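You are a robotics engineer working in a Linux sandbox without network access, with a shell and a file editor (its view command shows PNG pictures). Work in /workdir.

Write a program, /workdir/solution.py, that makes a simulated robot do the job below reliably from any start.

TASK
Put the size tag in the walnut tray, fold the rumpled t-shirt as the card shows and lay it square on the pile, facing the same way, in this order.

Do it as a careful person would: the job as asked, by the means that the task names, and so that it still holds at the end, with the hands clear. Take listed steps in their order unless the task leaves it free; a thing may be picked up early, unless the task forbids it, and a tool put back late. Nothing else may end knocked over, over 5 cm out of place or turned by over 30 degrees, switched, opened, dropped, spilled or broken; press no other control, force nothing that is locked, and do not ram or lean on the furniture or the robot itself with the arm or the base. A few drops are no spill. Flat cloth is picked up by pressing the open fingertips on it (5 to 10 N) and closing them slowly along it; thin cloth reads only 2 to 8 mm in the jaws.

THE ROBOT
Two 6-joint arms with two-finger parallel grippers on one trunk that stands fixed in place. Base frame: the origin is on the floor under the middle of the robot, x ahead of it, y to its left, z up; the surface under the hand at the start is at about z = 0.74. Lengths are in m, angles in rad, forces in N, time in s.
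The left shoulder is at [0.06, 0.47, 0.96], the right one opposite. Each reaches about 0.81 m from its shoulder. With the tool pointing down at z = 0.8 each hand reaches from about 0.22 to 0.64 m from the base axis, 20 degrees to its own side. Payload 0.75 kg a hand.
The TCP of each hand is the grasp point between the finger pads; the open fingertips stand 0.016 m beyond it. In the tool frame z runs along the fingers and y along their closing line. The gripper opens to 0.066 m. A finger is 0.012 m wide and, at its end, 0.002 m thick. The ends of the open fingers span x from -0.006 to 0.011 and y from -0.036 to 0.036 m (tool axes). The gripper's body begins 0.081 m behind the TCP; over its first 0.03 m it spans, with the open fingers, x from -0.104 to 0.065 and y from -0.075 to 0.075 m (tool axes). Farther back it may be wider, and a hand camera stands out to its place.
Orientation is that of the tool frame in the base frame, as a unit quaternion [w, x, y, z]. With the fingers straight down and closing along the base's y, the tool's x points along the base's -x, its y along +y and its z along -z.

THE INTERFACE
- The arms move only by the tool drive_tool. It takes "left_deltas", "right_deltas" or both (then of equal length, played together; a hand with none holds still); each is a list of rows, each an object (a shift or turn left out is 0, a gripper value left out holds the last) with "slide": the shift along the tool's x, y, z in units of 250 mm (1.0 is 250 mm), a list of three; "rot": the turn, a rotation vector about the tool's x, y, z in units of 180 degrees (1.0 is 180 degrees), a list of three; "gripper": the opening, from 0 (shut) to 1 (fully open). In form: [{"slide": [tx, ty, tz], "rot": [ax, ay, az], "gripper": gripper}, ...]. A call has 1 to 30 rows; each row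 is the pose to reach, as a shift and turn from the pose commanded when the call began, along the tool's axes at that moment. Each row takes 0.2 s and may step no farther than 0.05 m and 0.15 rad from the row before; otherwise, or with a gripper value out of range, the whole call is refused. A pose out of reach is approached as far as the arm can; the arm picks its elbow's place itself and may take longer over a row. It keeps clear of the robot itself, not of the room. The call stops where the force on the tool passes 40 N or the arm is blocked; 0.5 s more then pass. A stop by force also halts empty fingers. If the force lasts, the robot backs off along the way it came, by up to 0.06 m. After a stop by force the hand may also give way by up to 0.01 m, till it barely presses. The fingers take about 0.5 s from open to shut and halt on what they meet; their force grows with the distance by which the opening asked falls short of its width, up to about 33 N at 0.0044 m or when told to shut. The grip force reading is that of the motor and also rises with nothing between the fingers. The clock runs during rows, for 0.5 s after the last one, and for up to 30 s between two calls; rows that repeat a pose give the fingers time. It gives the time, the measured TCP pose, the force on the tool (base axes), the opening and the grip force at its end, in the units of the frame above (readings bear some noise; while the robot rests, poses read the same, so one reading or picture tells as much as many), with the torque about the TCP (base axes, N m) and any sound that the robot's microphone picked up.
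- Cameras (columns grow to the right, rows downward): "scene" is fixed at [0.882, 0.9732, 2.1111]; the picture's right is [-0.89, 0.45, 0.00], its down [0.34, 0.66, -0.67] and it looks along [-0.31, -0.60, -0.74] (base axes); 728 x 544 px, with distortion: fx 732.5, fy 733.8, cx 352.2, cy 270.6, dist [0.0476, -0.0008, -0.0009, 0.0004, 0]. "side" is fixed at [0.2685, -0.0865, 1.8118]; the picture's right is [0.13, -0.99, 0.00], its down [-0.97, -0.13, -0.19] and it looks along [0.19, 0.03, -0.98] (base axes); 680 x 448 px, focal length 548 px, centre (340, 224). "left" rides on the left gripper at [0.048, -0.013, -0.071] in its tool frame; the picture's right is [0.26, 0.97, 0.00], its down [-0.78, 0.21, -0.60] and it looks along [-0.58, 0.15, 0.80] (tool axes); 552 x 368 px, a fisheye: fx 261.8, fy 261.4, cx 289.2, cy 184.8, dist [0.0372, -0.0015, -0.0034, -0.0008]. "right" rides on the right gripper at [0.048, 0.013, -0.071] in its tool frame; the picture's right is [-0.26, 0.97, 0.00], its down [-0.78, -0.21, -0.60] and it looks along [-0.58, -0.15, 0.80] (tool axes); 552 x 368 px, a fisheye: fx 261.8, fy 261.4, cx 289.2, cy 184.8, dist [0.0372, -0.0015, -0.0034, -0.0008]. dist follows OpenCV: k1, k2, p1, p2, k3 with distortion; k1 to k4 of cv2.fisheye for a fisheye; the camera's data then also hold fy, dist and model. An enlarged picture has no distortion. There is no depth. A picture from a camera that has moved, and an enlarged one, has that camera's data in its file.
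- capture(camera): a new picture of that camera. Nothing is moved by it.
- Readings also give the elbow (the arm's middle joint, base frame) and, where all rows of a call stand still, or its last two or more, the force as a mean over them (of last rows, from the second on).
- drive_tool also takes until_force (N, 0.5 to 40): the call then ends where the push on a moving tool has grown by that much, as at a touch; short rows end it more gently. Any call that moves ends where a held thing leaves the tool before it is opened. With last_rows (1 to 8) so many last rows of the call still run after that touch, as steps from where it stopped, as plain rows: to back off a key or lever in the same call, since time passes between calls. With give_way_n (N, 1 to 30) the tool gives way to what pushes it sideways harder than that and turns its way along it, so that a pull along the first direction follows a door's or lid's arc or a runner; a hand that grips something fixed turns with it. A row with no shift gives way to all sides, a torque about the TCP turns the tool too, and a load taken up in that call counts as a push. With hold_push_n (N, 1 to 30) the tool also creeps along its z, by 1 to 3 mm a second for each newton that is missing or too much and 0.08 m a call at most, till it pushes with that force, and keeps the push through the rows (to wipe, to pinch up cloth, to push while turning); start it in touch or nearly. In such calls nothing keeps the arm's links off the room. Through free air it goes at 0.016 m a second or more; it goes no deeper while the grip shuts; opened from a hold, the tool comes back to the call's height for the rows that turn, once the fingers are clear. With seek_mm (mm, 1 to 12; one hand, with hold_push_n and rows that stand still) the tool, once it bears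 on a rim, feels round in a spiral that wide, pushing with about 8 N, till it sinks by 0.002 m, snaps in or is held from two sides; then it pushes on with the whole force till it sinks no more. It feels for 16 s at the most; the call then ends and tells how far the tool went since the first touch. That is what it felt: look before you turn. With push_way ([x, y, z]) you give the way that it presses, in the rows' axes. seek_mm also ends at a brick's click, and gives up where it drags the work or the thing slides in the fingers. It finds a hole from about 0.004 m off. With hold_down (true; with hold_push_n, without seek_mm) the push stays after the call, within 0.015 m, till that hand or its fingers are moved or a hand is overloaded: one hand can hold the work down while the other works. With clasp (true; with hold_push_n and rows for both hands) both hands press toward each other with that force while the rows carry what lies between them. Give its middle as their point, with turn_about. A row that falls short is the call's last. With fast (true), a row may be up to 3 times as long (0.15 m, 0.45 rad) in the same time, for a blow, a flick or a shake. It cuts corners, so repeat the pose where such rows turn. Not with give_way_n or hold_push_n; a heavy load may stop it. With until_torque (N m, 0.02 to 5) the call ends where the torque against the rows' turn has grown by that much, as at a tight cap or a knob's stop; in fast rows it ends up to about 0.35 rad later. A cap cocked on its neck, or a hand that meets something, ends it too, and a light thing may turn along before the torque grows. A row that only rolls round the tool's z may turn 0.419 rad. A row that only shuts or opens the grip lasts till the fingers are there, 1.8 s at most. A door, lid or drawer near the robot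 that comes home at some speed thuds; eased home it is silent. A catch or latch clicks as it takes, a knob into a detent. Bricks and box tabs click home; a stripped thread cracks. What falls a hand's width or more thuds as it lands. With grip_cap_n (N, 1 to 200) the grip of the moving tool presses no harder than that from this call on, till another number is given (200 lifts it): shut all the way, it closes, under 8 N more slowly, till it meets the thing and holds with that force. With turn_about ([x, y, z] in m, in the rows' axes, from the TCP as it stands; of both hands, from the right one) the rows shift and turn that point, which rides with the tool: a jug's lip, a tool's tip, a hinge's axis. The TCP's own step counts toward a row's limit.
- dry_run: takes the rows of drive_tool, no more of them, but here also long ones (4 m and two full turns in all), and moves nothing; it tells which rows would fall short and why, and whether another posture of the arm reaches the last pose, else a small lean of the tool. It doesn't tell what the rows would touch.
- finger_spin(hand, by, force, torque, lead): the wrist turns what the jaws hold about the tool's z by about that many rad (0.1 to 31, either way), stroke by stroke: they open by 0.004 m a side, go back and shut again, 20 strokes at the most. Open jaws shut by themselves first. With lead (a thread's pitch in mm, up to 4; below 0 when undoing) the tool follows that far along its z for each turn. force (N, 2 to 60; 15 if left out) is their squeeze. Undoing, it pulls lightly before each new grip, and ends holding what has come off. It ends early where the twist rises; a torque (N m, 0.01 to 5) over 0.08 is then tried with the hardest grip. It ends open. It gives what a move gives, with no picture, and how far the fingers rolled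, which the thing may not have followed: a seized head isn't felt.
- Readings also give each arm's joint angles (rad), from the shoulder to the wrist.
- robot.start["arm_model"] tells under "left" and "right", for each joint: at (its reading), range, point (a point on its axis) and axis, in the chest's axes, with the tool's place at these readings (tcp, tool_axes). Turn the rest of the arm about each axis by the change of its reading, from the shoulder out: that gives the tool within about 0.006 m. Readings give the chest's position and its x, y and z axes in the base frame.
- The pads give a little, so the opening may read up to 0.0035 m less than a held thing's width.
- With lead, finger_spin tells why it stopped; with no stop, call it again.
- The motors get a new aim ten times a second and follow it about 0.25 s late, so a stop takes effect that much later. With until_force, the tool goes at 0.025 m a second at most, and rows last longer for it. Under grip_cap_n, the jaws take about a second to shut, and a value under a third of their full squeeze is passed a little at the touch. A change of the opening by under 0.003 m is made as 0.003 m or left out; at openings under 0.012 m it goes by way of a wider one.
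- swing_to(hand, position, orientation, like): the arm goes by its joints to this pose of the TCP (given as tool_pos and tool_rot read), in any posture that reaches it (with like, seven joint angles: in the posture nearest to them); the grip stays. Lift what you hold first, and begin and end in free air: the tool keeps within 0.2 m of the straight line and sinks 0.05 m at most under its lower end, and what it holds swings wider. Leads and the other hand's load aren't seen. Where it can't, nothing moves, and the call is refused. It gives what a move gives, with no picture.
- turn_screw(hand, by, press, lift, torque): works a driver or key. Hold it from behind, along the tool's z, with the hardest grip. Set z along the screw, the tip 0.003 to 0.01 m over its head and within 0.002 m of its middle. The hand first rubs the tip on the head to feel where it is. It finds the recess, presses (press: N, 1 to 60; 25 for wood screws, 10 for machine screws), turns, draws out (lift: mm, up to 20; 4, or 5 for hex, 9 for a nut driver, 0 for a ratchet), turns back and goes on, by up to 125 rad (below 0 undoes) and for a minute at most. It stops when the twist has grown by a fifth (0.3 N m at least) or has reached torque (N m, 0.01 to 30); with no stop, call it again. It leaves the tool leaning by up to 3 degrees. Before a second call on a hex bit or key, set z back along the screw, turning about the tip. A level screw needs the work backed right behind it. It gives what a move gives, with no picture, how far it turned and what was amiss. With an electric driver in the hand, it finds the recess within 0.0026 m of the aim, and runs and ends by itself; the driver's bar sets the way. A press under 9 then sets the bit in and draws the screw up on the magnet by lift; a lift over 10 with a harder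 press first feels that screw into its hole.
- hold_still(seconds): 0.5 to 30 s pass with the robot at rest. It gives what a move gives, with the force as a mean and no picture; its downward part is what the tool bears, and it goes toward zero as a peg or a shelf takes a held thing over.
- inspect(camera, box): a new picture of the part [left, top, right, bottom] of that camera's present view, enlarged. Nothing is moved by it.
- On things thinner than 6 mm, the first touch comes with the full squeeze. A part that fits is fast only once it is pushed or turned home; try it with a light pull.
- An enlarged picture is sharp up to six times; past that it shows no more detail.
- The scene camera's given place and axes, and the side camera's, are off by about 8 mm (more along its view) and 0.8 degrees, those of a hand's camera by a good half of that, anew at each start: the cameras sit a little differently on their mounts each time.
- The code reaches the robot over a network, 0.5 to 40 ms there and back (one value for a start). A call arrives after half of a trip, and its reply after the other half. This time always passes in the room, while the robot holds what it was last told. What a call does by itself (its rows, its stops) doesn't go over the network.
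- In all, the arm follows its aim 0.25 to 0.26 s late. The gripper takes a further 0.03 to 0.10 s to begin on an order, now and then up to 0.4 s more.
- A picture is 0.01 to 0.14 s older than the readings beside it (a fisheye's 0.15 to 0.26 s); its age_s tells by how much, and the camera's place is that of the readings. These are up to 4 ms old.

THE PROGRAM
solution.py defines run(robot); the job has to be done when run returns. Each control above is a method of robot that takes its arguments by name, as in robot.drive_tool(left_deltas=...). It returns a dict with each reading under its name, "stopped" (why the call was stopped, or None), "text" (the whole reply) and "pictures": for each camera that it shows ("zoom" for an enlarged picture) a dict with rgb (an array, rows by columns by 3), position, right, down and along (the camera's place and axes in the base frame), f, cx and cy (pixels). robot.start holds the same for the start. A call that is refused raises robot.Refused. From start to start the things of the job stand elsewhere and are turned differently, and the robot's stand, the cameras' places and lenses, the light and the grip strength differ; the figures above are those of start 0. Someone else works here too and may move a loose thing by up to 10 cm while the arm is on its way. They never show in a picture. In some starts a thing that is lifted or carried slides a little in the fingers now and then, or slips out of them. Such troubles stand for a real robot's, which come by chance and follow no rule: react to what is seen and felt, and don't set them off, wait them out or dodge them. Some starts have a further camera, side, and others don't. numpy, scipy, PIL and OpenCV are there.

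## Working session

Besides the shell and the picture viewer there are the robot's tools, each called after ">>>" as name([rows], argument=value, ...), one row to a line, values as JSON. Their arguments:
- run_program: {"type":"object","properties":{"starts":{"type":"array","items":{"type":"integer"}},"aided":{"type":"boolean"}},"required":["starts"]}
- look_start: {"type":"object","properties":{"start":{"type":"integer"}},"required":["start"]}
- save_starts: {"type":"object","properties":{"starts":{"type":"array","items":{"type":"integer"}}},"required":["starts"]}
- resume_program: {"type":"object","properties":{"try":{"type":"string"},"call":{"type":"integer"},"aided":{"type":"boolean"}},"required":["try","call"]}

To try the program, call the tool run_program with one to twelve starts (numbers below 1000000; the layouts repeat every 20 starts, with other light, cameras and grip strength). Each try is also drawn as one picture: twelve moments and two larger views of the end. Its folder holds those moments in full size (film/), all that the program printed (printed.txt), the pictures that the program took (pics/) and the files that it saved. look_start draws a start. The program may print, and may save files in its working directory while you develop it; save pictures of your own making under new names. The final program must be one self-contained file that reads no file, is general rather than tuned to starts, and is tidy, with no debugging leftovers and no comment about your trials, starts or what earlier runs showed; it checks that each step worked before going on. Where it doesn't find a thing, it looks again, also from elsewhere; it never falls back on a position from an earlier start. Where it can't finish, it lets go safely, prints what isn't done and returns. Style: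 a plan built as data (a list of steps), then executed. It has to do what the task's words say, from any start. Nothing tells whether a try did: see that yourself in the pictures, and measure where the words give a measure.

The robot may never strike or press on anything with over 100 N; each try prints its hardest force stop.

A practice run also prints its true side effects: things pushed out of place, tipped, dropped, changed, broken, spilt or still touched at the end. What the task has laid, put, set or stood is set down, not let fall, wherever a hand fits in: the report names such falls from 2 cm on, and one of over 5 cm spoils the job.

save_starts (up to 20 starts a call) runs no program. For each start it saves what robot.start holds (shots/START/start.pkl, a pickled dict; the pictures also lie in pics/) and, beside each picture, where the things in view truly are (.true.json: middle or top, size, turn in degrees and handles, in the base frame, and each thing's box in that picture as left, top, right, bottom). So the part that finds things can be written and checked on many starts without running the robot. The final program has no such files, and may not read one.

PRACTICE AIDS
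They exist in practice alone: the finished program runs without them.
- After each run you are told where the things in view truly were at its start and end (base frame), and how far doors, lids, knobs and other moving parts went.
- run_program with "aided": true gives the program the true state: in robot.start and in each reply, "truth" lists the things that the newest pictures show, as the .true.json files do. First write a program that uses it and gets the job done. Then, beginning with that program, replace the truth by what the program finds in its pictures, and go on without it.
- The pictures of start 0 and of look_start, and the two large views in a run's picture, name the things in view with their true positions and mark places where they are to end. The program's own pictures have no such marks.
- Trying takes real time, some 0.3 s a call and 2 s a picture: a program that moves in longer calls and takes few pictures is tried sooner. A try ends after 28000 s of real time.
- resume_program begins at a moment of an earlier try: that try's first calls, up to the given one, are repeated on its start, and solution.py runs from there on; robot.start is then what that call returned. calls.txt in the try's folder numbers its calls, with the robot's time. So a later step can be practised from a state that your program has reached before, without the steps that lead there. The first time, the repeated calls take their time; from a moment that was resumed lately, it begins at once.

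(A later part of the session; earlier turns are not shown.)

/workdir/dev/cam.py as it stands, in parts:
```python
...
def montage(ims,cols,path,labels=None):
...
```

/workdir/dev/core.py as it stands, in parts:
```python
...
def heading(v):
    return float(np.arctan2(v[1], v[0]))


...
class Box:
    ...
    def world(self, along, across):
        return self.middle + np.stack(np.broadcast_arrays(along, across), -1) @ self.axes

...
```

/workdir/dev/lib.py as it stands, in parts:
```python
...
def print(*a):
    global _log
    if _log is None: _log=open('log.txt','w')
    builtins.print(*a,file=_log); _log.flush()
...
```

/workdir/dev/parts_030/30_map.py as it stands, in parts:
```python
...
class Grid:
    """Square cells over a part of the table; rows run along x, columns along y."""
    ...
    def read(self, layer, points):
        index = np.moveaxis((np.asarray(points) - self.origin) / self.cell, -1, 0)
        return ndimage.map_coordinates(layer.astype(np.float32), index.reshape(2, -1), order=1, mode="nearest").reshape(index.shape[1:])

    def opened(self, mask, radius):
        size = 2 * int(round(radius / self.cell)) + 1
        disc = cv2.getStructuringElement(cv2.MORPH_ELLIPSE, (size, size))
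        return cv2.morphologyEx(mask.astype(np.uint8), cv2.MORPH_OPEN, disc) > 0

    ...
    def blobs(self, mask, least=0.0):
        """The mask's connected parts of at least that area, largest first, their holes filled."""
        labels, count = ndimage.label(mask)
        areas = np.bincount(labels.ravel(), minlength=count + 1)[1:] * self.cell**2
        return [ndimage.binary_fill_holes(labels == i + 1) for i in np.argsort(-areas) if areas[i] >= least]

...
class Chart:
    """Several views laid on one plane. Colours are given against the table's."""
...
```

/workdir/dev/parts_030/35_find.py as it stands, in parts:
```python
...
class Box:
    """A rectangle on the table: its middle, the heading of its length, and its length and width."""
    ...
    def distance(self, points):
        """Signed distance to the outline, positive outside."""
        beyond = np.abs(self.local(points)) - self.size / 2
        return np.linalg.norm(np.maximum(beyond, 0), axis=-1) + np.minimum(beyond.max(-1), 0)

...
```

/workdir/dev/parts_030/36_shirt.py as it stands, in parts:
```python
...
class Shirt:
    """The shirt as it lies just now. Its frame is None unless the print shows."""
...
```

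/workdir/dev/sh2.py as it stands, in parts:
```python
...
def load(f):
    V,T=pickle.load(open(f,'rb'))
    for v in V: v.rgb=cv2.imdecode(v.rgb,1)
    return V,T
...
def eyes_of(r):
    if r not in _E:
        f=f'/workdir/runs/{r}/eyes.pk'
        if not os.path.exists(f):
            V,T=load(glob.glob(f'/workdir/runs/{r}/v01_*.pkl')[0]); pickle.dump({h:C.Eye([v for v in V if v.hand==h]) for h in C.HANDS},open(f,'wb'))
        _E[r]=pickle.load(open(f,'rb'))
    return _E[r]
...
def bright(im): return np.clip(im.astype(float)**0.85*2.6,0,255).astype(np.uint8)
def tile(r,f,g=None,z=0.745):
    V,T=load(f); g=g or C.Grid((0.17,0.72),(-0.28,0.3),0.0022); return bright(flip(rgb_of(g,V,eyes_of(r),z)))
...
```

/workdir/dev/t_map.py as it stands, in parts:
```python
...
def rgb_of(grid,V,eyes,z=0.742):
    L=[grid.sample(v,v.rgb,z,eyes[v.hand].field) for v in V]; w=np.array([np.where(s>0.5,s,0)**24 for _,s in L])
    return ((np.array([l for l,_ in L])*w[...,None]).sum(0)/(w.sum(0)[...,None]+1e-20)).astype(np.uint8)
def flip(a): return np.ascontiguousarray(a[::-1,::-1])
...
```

```bash
cd /workdir/dev; cat > /tmp/rec.py <<'EOF'
from sh2 import *
run,n,out=sys.argv[1],int(sys.argv[2]),sys.argv[3]; ims=[];lab=[]
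g=C.Grid((0.17,0.72),(-0.33,0.3),0.003)
for k in sys.argv[4:]:
    r=f'{run}_start{k}'; L=open(f'/workdir/runs/{r}/log.txt').read().split('\n'); d=next((i for i,l in enumerate(L) if l.startswith('DROP')),0) if k!='235' else 0
    N=[next(w for w in l.split() if w.startswith('v') and '_' in w) for l in L[d:] if l.startswith('see shirt')][:n]
    for m in N: ims.append(tile(r,f'/workdir/runs/{r}/{m}.pkl',g)); lab.append(f'{k} {m}')
    while len(ims)%n: ims.append(np.zeros((4,4,3),np.uint8)); lab.append('')
montage(ims,n,out,lab)
EOF
export PYTHONPATH=.:$PYTHONPATH; (python3 /tmp/rec.py 030 9 /workdir/v/a.png 220 221 226 227 231 &) ; python3 /tmp/rec.py 030 9 /workdir/v/b.png 232 234 235 238; sleep 4; ls -la /workdir/v/a.png /workdir/v/b.png
```

```text
-rw-r--r-- 1 agent agent 2360991 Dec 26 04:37 /workdir/v/a.png
-rw-r--r-- 1 agent agent 1946348 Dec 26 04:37 /workdir/v/b.png
```

View /workdir/v/a.png

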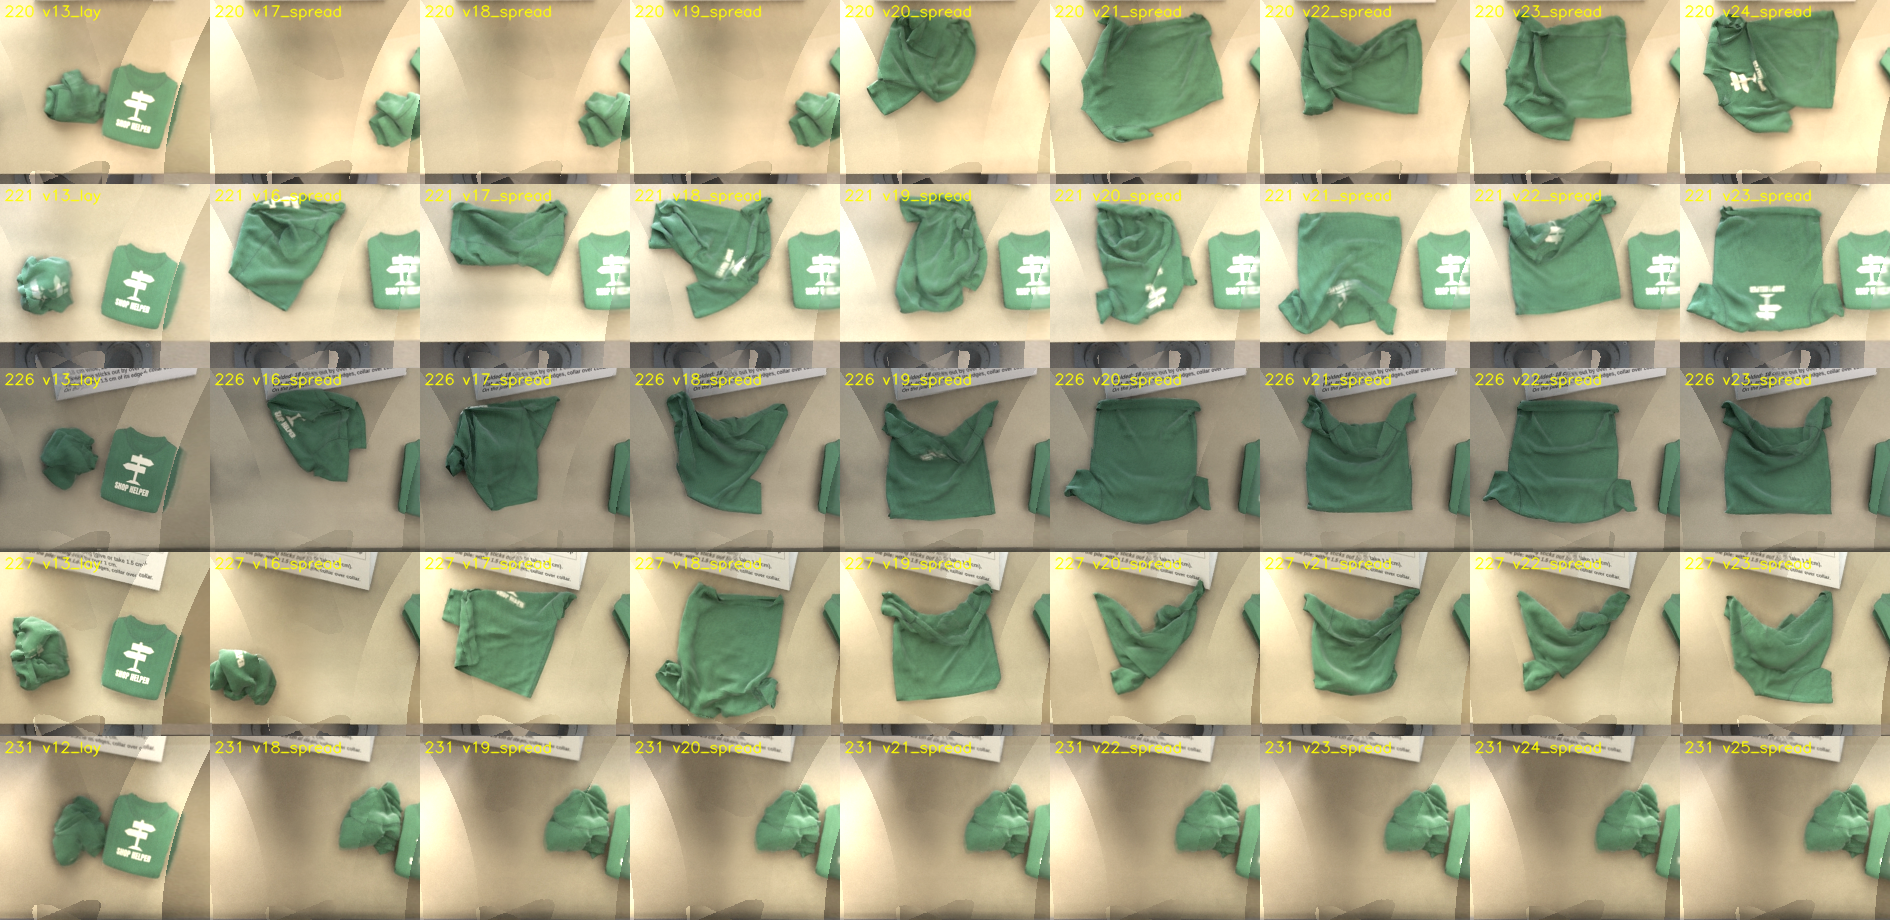

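View /workdir/v/b.png

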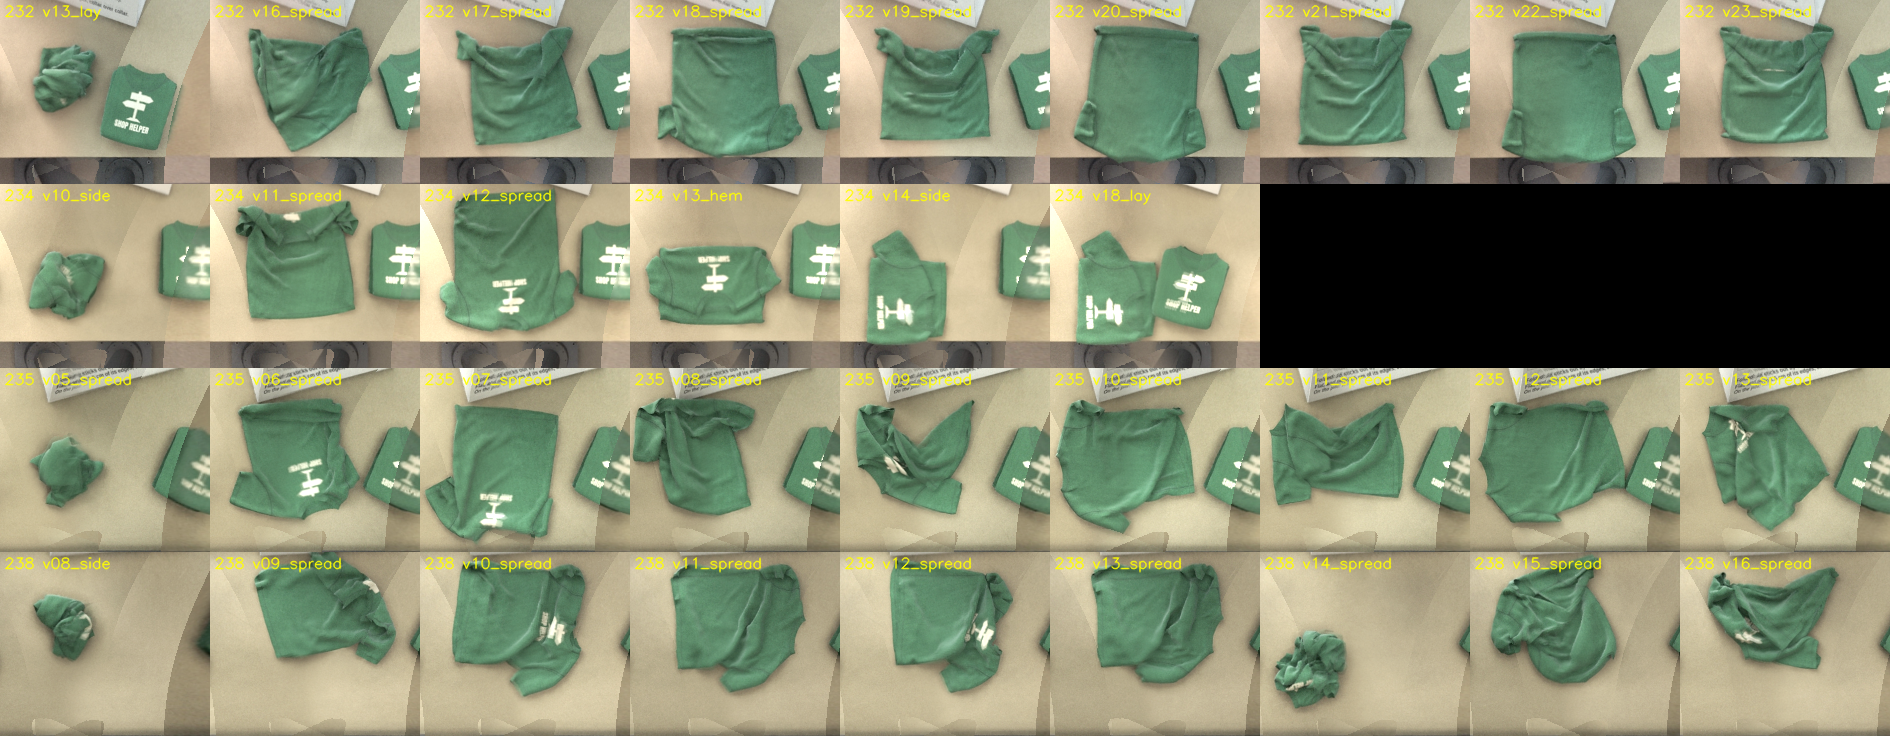

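```bash
cd /workdir/dev; grep -n "def find_tips" -A22 parts/35_find.py; cat parts/10_geometry.py | grep -n "class Box" -A45; cat > /tmp/cache.py <<'EOF'
from sh2 import *
import re
out=[]
for k in sys.argv[2:]:
    r=f'030_start{k}'; L=open(f'/workdir/runs/{r}/log.txt').read().split('\n'); pile=None; E=eyes_of(r)
    for l in L:
        if l.startswith('survey '): sv=l
        if l.startswith('see shirt'):
            m=next(w for w in l.split() if w.startswith('v') and '_' in w)
            if 'spread' not in m: continue
            V,T=load(f'/workdir/runs/{r}/{m}.pkl')
            ch=C.Chart(C.Grid((0.14,0.82),(-0.42,0.44)),V,E,0.745)
            t=T.get('top') or T.get('bottom'); beside=C.Box(t['centre'][:2],np.radians(t['yaw']+90),C.PILE_SIZE).distance(ch.grid.xy)>0.012 if t else ch.grid.xy[...,1]>-0.26
            b=ch.grid.blobs(ch.grid.opened(ch.cloth&beside,0.002),0.012)
            if not b: continue
            s=C.Shirt(ch,b[0]); im=bright(flip(rgb_of(C.Grid((0.17,0.72),(-0.33,0.3),0.003),V,E,0.745)))
            out.append((k,m,s,T['shirt'],im,sv,t))
pickle.dump(out,open(sys.argv[1],'wb')); print(len(out))
EOF
export PYTHONPATH=.:$PYTHONPATH OMP_NUM_THREADS=1; (python3 /tmp/cache.py /tmp/c1.pk 220 221 226 227 229 230 223 &) ; time python3 /tmp/cache.py /tmp/c2.pk 232 234 235 238; sleep 3; grep -E '^(see shirt|corners|PRINT|step)' ../runs/030_start235/log.txt | cut -c1-330 | sed -n 6,20p
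```

```text
114:def find_tips(grid, mask, arm=0.035):
115-    """The sharp corners of a mask's outline: place, the heading into the cloth, and their angle."""
116-    outline = ndimage.gaussian_filter1d(grid.outline(mask), 1.0, axis=0, mode="wrap")
117-    steps = int(arm / grid.cell / 1.1)
118-    before, after = unit(np.roll(outline, steps, 0) - outline), unit(np.roll(outline, -steps, 0) - outline)
119-    inward = unit(before + after)
120-    angle = np.arccos(np.clip((before * after).sum(1), -1, 1))
121-    angle[grid.read(mask, outline + 0.01 * inward) < 0.5] = np.pi
122-    sharpest = (angle == ndimage.minimum_filter1d(angle, 2 * steps + 1, mode="wrap")) & (angle < 2.2)
123-    return [(outline[i], heading(inward[i]), angle[i]) for i in np.nonzero(sharpest)[0]]
124-
125-
126-def straight_edge(points):
127-    """The line x = slope * y + offset that most of the points lie on, and those points."""
128-    x, y = np.transpose(points)
129-    slopes = np.arange(-0.6, 0.61, 0.02)
130-    offsets = [commonest(x - slope * y, 0.006) for slope in slopes]
131-    near = np.abs(x - np.outer(slopes, y) - np.c_[offsets]) < 0.007
132-    on = near[near.sum(1).argmax()]
133-    return np.polyfit(y[on], x[on], 1), points[on]
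134-
135-
136-def find_table(chart):
64
step spread 109.0
see shirt Shirt(0.33 0.94 None None) v05_spread | truth own [[0.402, 0.004, 0.742], [0.314, 0.157, 0.745], [0.389, 0.158, 0.741], [0.431, 0.078, 0.741]] neck [0.411, 0.163, 0.742] top 0.843 corners [[0.304, 0.118, 0.751], [0.43, -0.021, 0.752], [0.5, 0.112, 0.81], [0.438, 0.207, 0.745]]
corners {'left': Spot(place=array([0.3258, 0.143 ]), ridge=-1.1262466315753754, least=0.0007, retreat=0.0), 'right': Spot(place=array([0.4266, 0.0015]), ridge=2.022219385226838, least=0.0007, retreat=0.0)}
see shirt Shirt(0.95 0.03 Box([ 0.2782 -0.0232], -166.5, [0. 0.]) (array([-0.3509,  0.1626,  0.0019]), [-12, -12, -20, -33, -57])) v06_spread | truth own [[0.552, -0.094, 0.755], [0.584, 0.207, 0.744], [0.313, 0.225, 0.744], [0.379, -0.098, 0.742]] neck [0.287, -0.033, 0.743] top 0.776 corners [[0.291, -0.089, 0.743], [0.596, -0
step spread 146.2
see shirt Shirt(0.28 0.38 None None) v07_spread | truth own [[0.575, -0.112, 0.748], [0.609, 0.19, 0.745], [0.342, 0.276, 0.75], [0.243, -0.038, 0.743]] neck [0.241, 0.075, 0.743] top 0.77 corners [[0.213, -0.084, 0.742], [0.577, -0.12, 0.742], [0.609, 0.19, 0.745], [0.257, 0.226, 0.751]]
step spread 183.9
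corners {'left': Spot(place=array([0.2141, 0.1357]), ridge=0.1421658578372372, least=0.0007, retreat=0.0), 'right': Spot(place=array([ 0.2289, -0.0712]), ridge=0.8039001101599927, least=0.0007, retreat=0.0)}
see shirt Shirt(0.26 0.30 None None) v08_spread | truth own [[0.306, -0.044, 0.742], [0.383, 0.146, 0.748], [0.455, 0.284, 0.747], [0.573, -0.067, 0.759]] neck [0.585, 0.164, 0.759] top 0.778 corners [[0.305, -0.067, 0.742], [0.594, -0.078, 0.742], [0.594, 0.268, 0.752], [0.323, 0.181, 0.76]]
step spread 213.4
corners {'left': Spot(place=array([0.4605, 0.2674]), ridge=-0.7858925437717675, least=0.0007, retreat=0.0), 'right': Spot(place=array([ 0.313 , -0.0434]), ridge=0.9638453944743718, least=0.0007, retreat=0.0)}
see shirt Shirt(0.68 0.16 Box([0.4739 0.0581], -61.4, [0. 0.]) (array([-0.1669, -0.1971,  0.0089]), [99, 99, -29, -35, -32])) v09_spread | truth own [[0.61, -0.092, 0.751], [0.357, 0.003, 0.75], [0.581, 0.217, 0.76], [0.276, -0.039, 0.741]] neck [0.393, 0.195, 0.742] top 0.791 corners [[0.278, -0.051, 0.742], [0.611, -0.11, 0.75
step spread 247.3
corners {'left': Spot(place=array([ 0.294 , -0.0363]), ridge=0.6822513673059319, least=0.0007, retreat=0.0), 'right': Spot(place=array([ 0.608 , -0.0921]), ridge=2.4345906331009233, least=0.0007, retreat=0.0)}
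see shirt Shirt(0.30 0.20 None None) v10_spread | truth own [[0.591, -0.091, 0.751], [0.367, -0.134, 0.749], [0.275, 0.092, 0.741], [0.588, 0.201, 0.769]] neck [0.405, 0.256, 0.742] top 0.774 corners [[0.344, -0.136, 0.744], [0.58, -0.11, 0.753], [0.615, 0.229, 0.744], [0.277, 0.209, 0.75]]
real	1m28.921s
user	1m24.215s
sys	0m2.460s
```

```bash
cd /workdir/dev; cat parts/30_map.py | sed -n 1,120p; grep -n "class Box" -A40 parts/*.py | cut -d- -f3- | head -50; cat > /tmp/m.py <<'EOF'
from sh2 import *
r='030_start235'; E=eyes_of(r); V,T=load(f'/workdir/runs/{r}/v07_spread.pkl')
g=C.Grid((0.14,0.82),(-0.42,0.44)); ch=C.Chart(g,V,E,0.745)
b=g.blobs(g.opened(ch.cloth,0.002),0.012)[0]
ims=[bright(flip(rgb_of(g,V,E,0.745)))]+[flip(np.dstack([np.uint8(255*np.clip(a,0,1))]*3)) for a in (ch.cloth,b,ch.green/np.median(ch.green[b])/1.3)]+[v.rgb for v in V[:4]]
montage(ims,4,'/workdir/v/a.png',['']*8)
EOF
PYTHONPATH=.:$PYTHONPATH python3 /tmp/m.py
```

```text
# ---------------------------------------------------------------- the table from above


class Eye:
    """What is known of one hand camera: its free field, and the table's colour in its pictures."""

    def __init__(self, views):
        self.field = clear_field(views)
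        patch = Grid((0.32, 0.6), (-0.6, 0.6), 0.01)
        samples = []
        for view in views:
            colour, seen = patch.sample(view, self.tints(view), TABLE, self.field)
            colour = colour[seen > 0.6]
            samples.append(colour[colour[:, 2] > np.percentile(colour[:, 2], 40)] if len(colour) else colour)
        self.table = np.median(np.vstack(samples), axis=0)

    @staticmethod
    def tints(view):
        """Per pixel, as logarithms: green over red, blue over green, and brightness."""
        red, green, blue = np.moveaxis(np.log(cv2.GaussianBlur(view.rgb.astype(np.float32), (0, 0), 0.7) + 8), 2, 0)
        return np.dstack([green - red, blue - green, (red + green + blue) / 3])


class Grid:
    """Square cells over a part of the table; rows run along x, columns along y."""

    def __init__(self, xs, ys, cell=0.002):
        self.cell, self.origin = cell, vec(xs[0], ys[0])
        self.xy = np.dstack(np.meshgrid(np.arange(*xs, cell), np.arange(*ys, cell), indexing="ij"))

    @classmethod
    def around(cls, xy, radius, cell=0.002):
        return cls((xy[0] - radius, xy[0] + radius), (xy[1] - radius, xy[1] + radius), cell)

    def sample(self, view, image, z, field):
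        """An image laid on the plane at height z, and how steeply each cell is seen (0: not at all)."""
        points = np.dstack([self.xy, np.full(self.xy.shape[:2], z)])
        u, v = np.moveaxis(view.pixels(points).astype(np.float32), 2, 0)
        inside = cv2.remap(field.astype(np.float32), u, v, cv2.INTER_LINEAR) > 0.99
        return cv2.remap(image, u, v, cv2.INTER_LINEAR), inside * unit(view.arm.camera(view)[0] - points)[..., 2]

    def read(self, layer, points):
        index = np.moveaxis((np.asarray(points) - self.origin) / self.cell, -1, 0)
        return ndimage.map_coordinates(layer.astype(np.float32), index.reshape(2, -1), order=1, mode="nearest").reshape(index.shape[1:])

    def opened(self, mask, radius):
        size = 2 * int(round(radius / self.cell)) + 1
        disc = cv2.getStructuringElement(cv2.MORPH_ELLIPSE, (size, size))
        return cv2.morphologyEx(mask.astype(np.uint8), cv2.MORPH_OPEN, disc) > 0

    def distance(self, mask):
        """Signed distance to a mask's outline, positive outside."""
        outside, inside = ndimage.distance_transform_edt(~mask), ndimage.distance_transform_edt(mask)
        return np.where(mask, 0.5 - inside, outside - 0.5) * self.cell

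    def blobs(self, mask, least=0.0):
        """The mask's connected parts of at least that area, largest first, their holes filled."""
        labels, count = ndimage.label(mask)
        areas = np.bincount(labels.ravel(), minlength=count + 1)[1:] * self.cell**2
        return [ndimage.binary_fill_holes(labels == i + 1) for i in np.argsort(-areas) if areas[i] >= least]

    def outline(self, mask):
        contours, _ = cv2.findContours(mask.astype(np.uint8), cv2.RETR_EXTERNAL, cv2.CHAIN_APPROX_NONE)
        return max(contours, key=len)[:, 0, ::-1] * self.cell + self.origin

    def filled(self, outline):
        corners = np.int32((outline - self.origin)[:, ::-1] / self.cell + 0.5)
        return cv2.fillPoly(np.zeros(self.xy.shape[:2], np.uint8), [corners], 1) > 0

    def area(self, mask):
        return mask.sum() * self.cell**2


class Chart:
    """Several views laid on one plane. Colours are given against the table's."""

    def __init__(self, grid, views, eyes, z):
        self.grid, layers, steep = grid, [], []
        for view in views:
            eye = eyes[view.hand]
            layer, seen = grid.sample(view, eye.tints(view), z, eye.field)
            layers.append(layer - eye.table)
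            steep.append(np.where(seen > 0.5, seen, 0))
        layers, steep = np.array(layers), np.array(steep)
        weights = steep**12
        self.seen = steep.max(0) > 0
        self.green, self.blue, self.light = np.moveaxis((layers * weights[..., None]).sum(0) / (weights.sum(0)[..., None] + 1e-12), 2, 0)
        self.least_green = np.where(steep > 0, layers[..., 0], np.inf).min(0)
        self.cloth = self.seen & (self.green > 0.24)
        self.footprint = self.seen & (self.least_green > 0.18)


parts/35_find.py:4:class Box:
    """A rectangle on the table: its middle, the heading of its length, and its length and width."""

    def __init__(self, middle, angle, size=(0, 0)):
        self.middle, self.angle, self.size = np.asarray(middle, float), float(angle), np.asarray(size, float)

    @classmethod
    def about(cls, points):
        middle, size, degrees = cv2.minAreaRect(np.float32(points))
        angle = np.radians(degrees) + (np.pi / 2 if size[0] < size[1] else 0)
        return cls(middle, wrap(angle, np.pi), sorted(size, reverse=True))

    @property
    def axes(self):
        return np.array([way(self.angle), way(self.angle + np.pi / 2)])

    def local(self, points):
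        return (np.asarray(points) - self.middle) @ self.axes.T

    def world(self, along, across):
        return self.middle + np.stack(np.broadcast_arrays(along, across), -1) @ self.axes

    def distance(self, points):
        """Signed distance to the outline, positive outside."""
        beyond = np.abs(self.local(points)) - self.size / 2
        return np.linalg.norm(np.maximum(beyond, 0), axis=-1) + np.minimum(beyond.max(-1), 0)

    def moved(self, middle, angle=None):
        return Box(middle, self.angle if angle is None else angle, self.size)

    def rim(self):
        """The corners and the middles of the sides."""
        return self.world(*(np.array([(1, 1, 1, 0, -1, -1, -1, 0), (1, 0, -1, -1, -1, 0, 1, 1)]) * self.size[:, None] / 2))

    def near(self, other, shift, turning, period=2 * np.pi):
        return np.linalg.norm(self.middle - other.middle) < shift and abs(wrap(self.angle - other.angle, period)) < turning

    def __repr__(self):  # DEV
        return f"Box({self.middle.round(4)}, {np.degrees(self.angle):.1f}, {self.size.round(3)})"  # DEV

    def fitted(self, outline, give=0.003):
```

View /workdir/v/a.png

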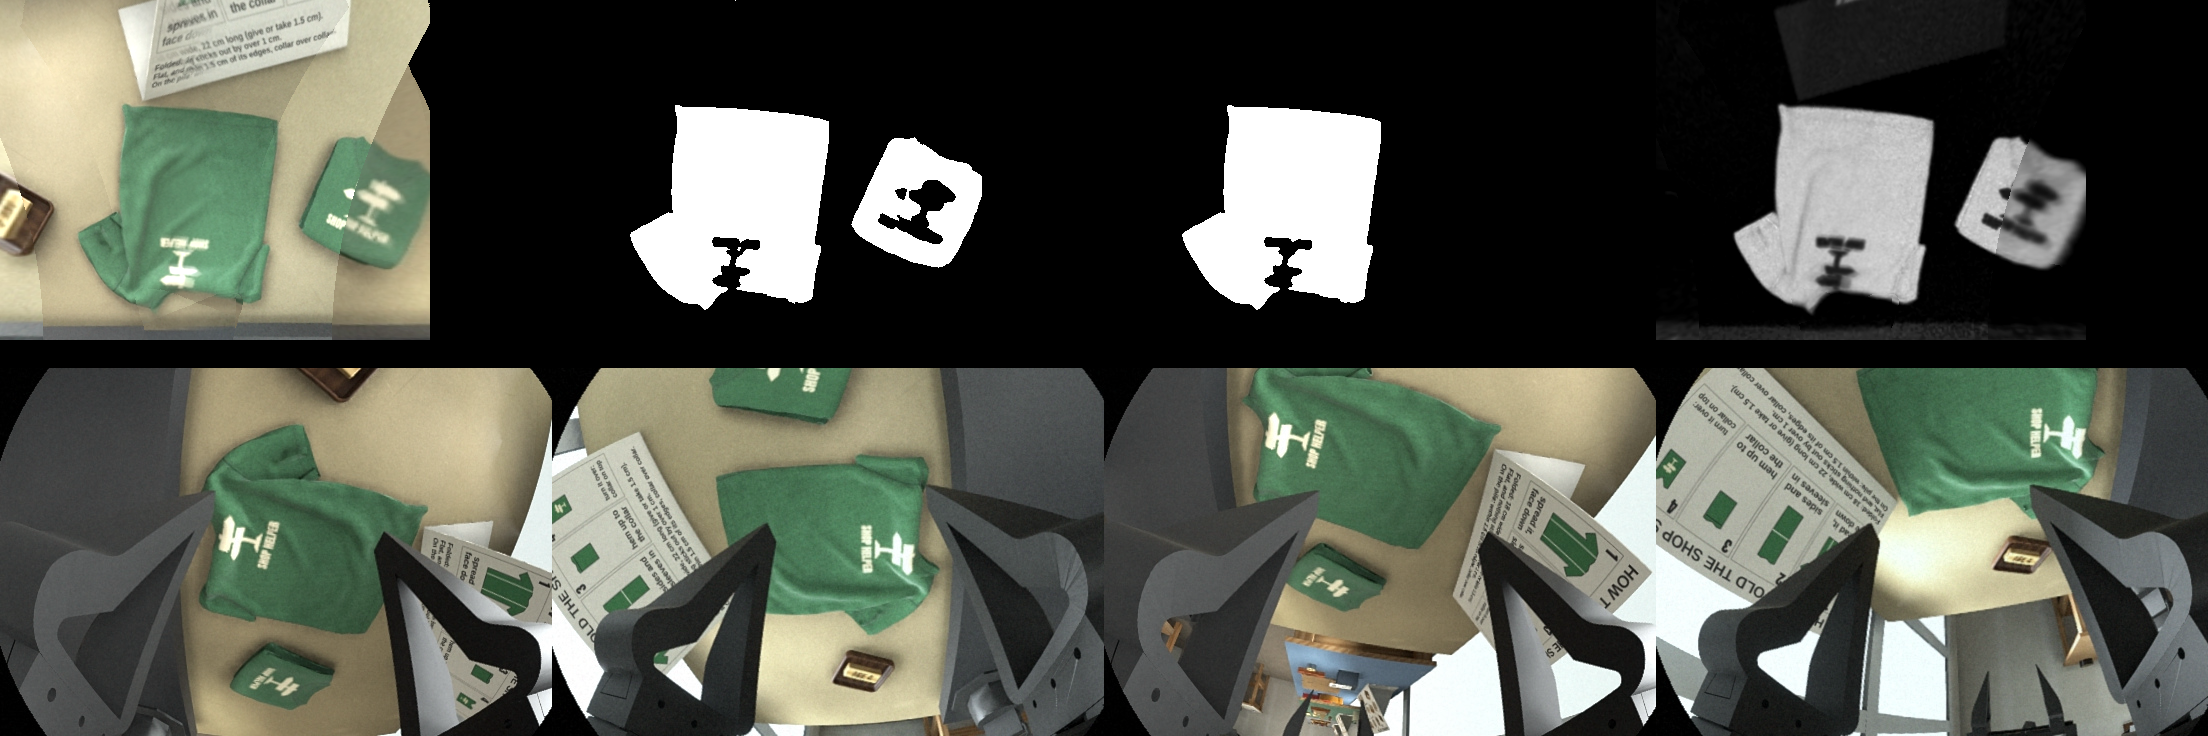

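```bash
cd /workdir/dev; cat > /tmp/hem.py <<'EOF'
from sh2 import *
from itertools import permutations
from core import *
D=pickle.load(open('/tmp/c1.pk','rb'))+pickle.load(open('/tmp/c2.pk','rb'))
def hems(s):
    out=[]
    for a,b in permutations(s.tips,2):
        w=np.linalg.norm(a[0]-b[0])
        if 0.22<w<0.35:
            F=Box((a[0]+b[0])/2,heading(a[0]-b[0])-np.pi/2)
            al,ac=np.meshgrid(np.arange(-0.03,0.15,0.005),np.arange(-0.21,0.211,0.005))
            m=s.grid.read(s.mask,F.world(al,ac)); ideal=(al>0)&(np.abs(ac)<0.155)
            out.append((np.abs(m-ideal).sum()/ideal.sum(),w,a,b,F))
    return sorted(out,key=lambda o:o[0])
rows=[];ims=[];lab=[];last=None
for k,m,s,T,im,sv,t in D:
    H=hems(s); c=np.array(T['own_corners'])[:2,:2]
    if last is not None and np.abs(c-last).max()<0.005: continue
    last=c
    if not H: continue
    e,w,a,b,F=H[0]; err=min(max(np.linalg.norm(a[0]-c[i]),np.linalg.norm(b[0]-c[1-i])) for i in (0,1))
    im=np.ascontiguousarray(im)
    for p in (a,b): cv2.circle(im,(int((0.3-p[0][1])/0.003),int((0.72-p[0][0])/0.003)),4,(255,0,0),1)
    rows.append((e,err,k,m,w,s.frame is not None,im,a[2],b[2]))
rows.sort(key=lambda r:r[0])
print(' '.join(f"{r[0]:.2f}{'+' if r[1]<0.05 else '-'}{'F' if r[5] else ''}" for r in rows))
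R=[r for r in rows if not r[5] and 0.085<r[0]<0.3][:45]
montage([r[6] for r in R],9,'/workdir/v/a.png',[f"{r[2]} {r[3][:3]} {r[0]:.2f}{'+' if r[1]<0.05 else '-'} w{r[4]:.2f}" for r in R])
EOF
PYTHONPATH=.:$PYTHONPATH python3 /tmp/hem.py
```

```text
0.03+F 0.04+ 0.04+ 0.04+ 0.04+ 0.04+ 0.04+ 0.05+ 0.05+F 0.05+ 0.05+ 0.06-F 0.06+ 0.06+ 0.06+F 0.06+ 0.07+ 0.07-F 0.07+ 0.07+ 0.07+ 0.07+ 0.07-F 0.08+ 0.08+ 0.09+ 0.09+F 0.09+ 0.09+ 0.09-F 0.09+ 0.10+ 0.10+ 0.10+F 0.10- 0.10+F 0.10+ 0.10+F 0.10+ 0.10+ 0.11+ 0.11+ 0.11- 0.11+ 0.12+ 0.12+ 0.12+ 0.12+ 0.12+ 0.12+ 0.13+ 0.13- 0.13- 0.14+ 0.14+F 0.14-F 0.14-F 0.14+ 0.14+F 0.15+ 0.16-F 0.16+ 0.17+ 0.17- 0.17+ 0.18- 0.18-F 0.19- 0.19- 0.19- 0.19- 0.19-F 0.19-F 0.20- 0.20-F 0.21- 0.21- 0.22- 0.22-F 0.23- 0.23- 0.23- 0.24-F 0.25- 0.27- 0.28- 0.28- 0.28- 0.29- 0.29- 0.29-F 0.29- 0.30- 0.30-F 0.31- 0.31-F 0.31- 0.32- 0.32- 0.36- 0.36- 0.38- 0.39+ 0.56- 0.60- 0.71- 0.71- 0.73- 0.74-
```

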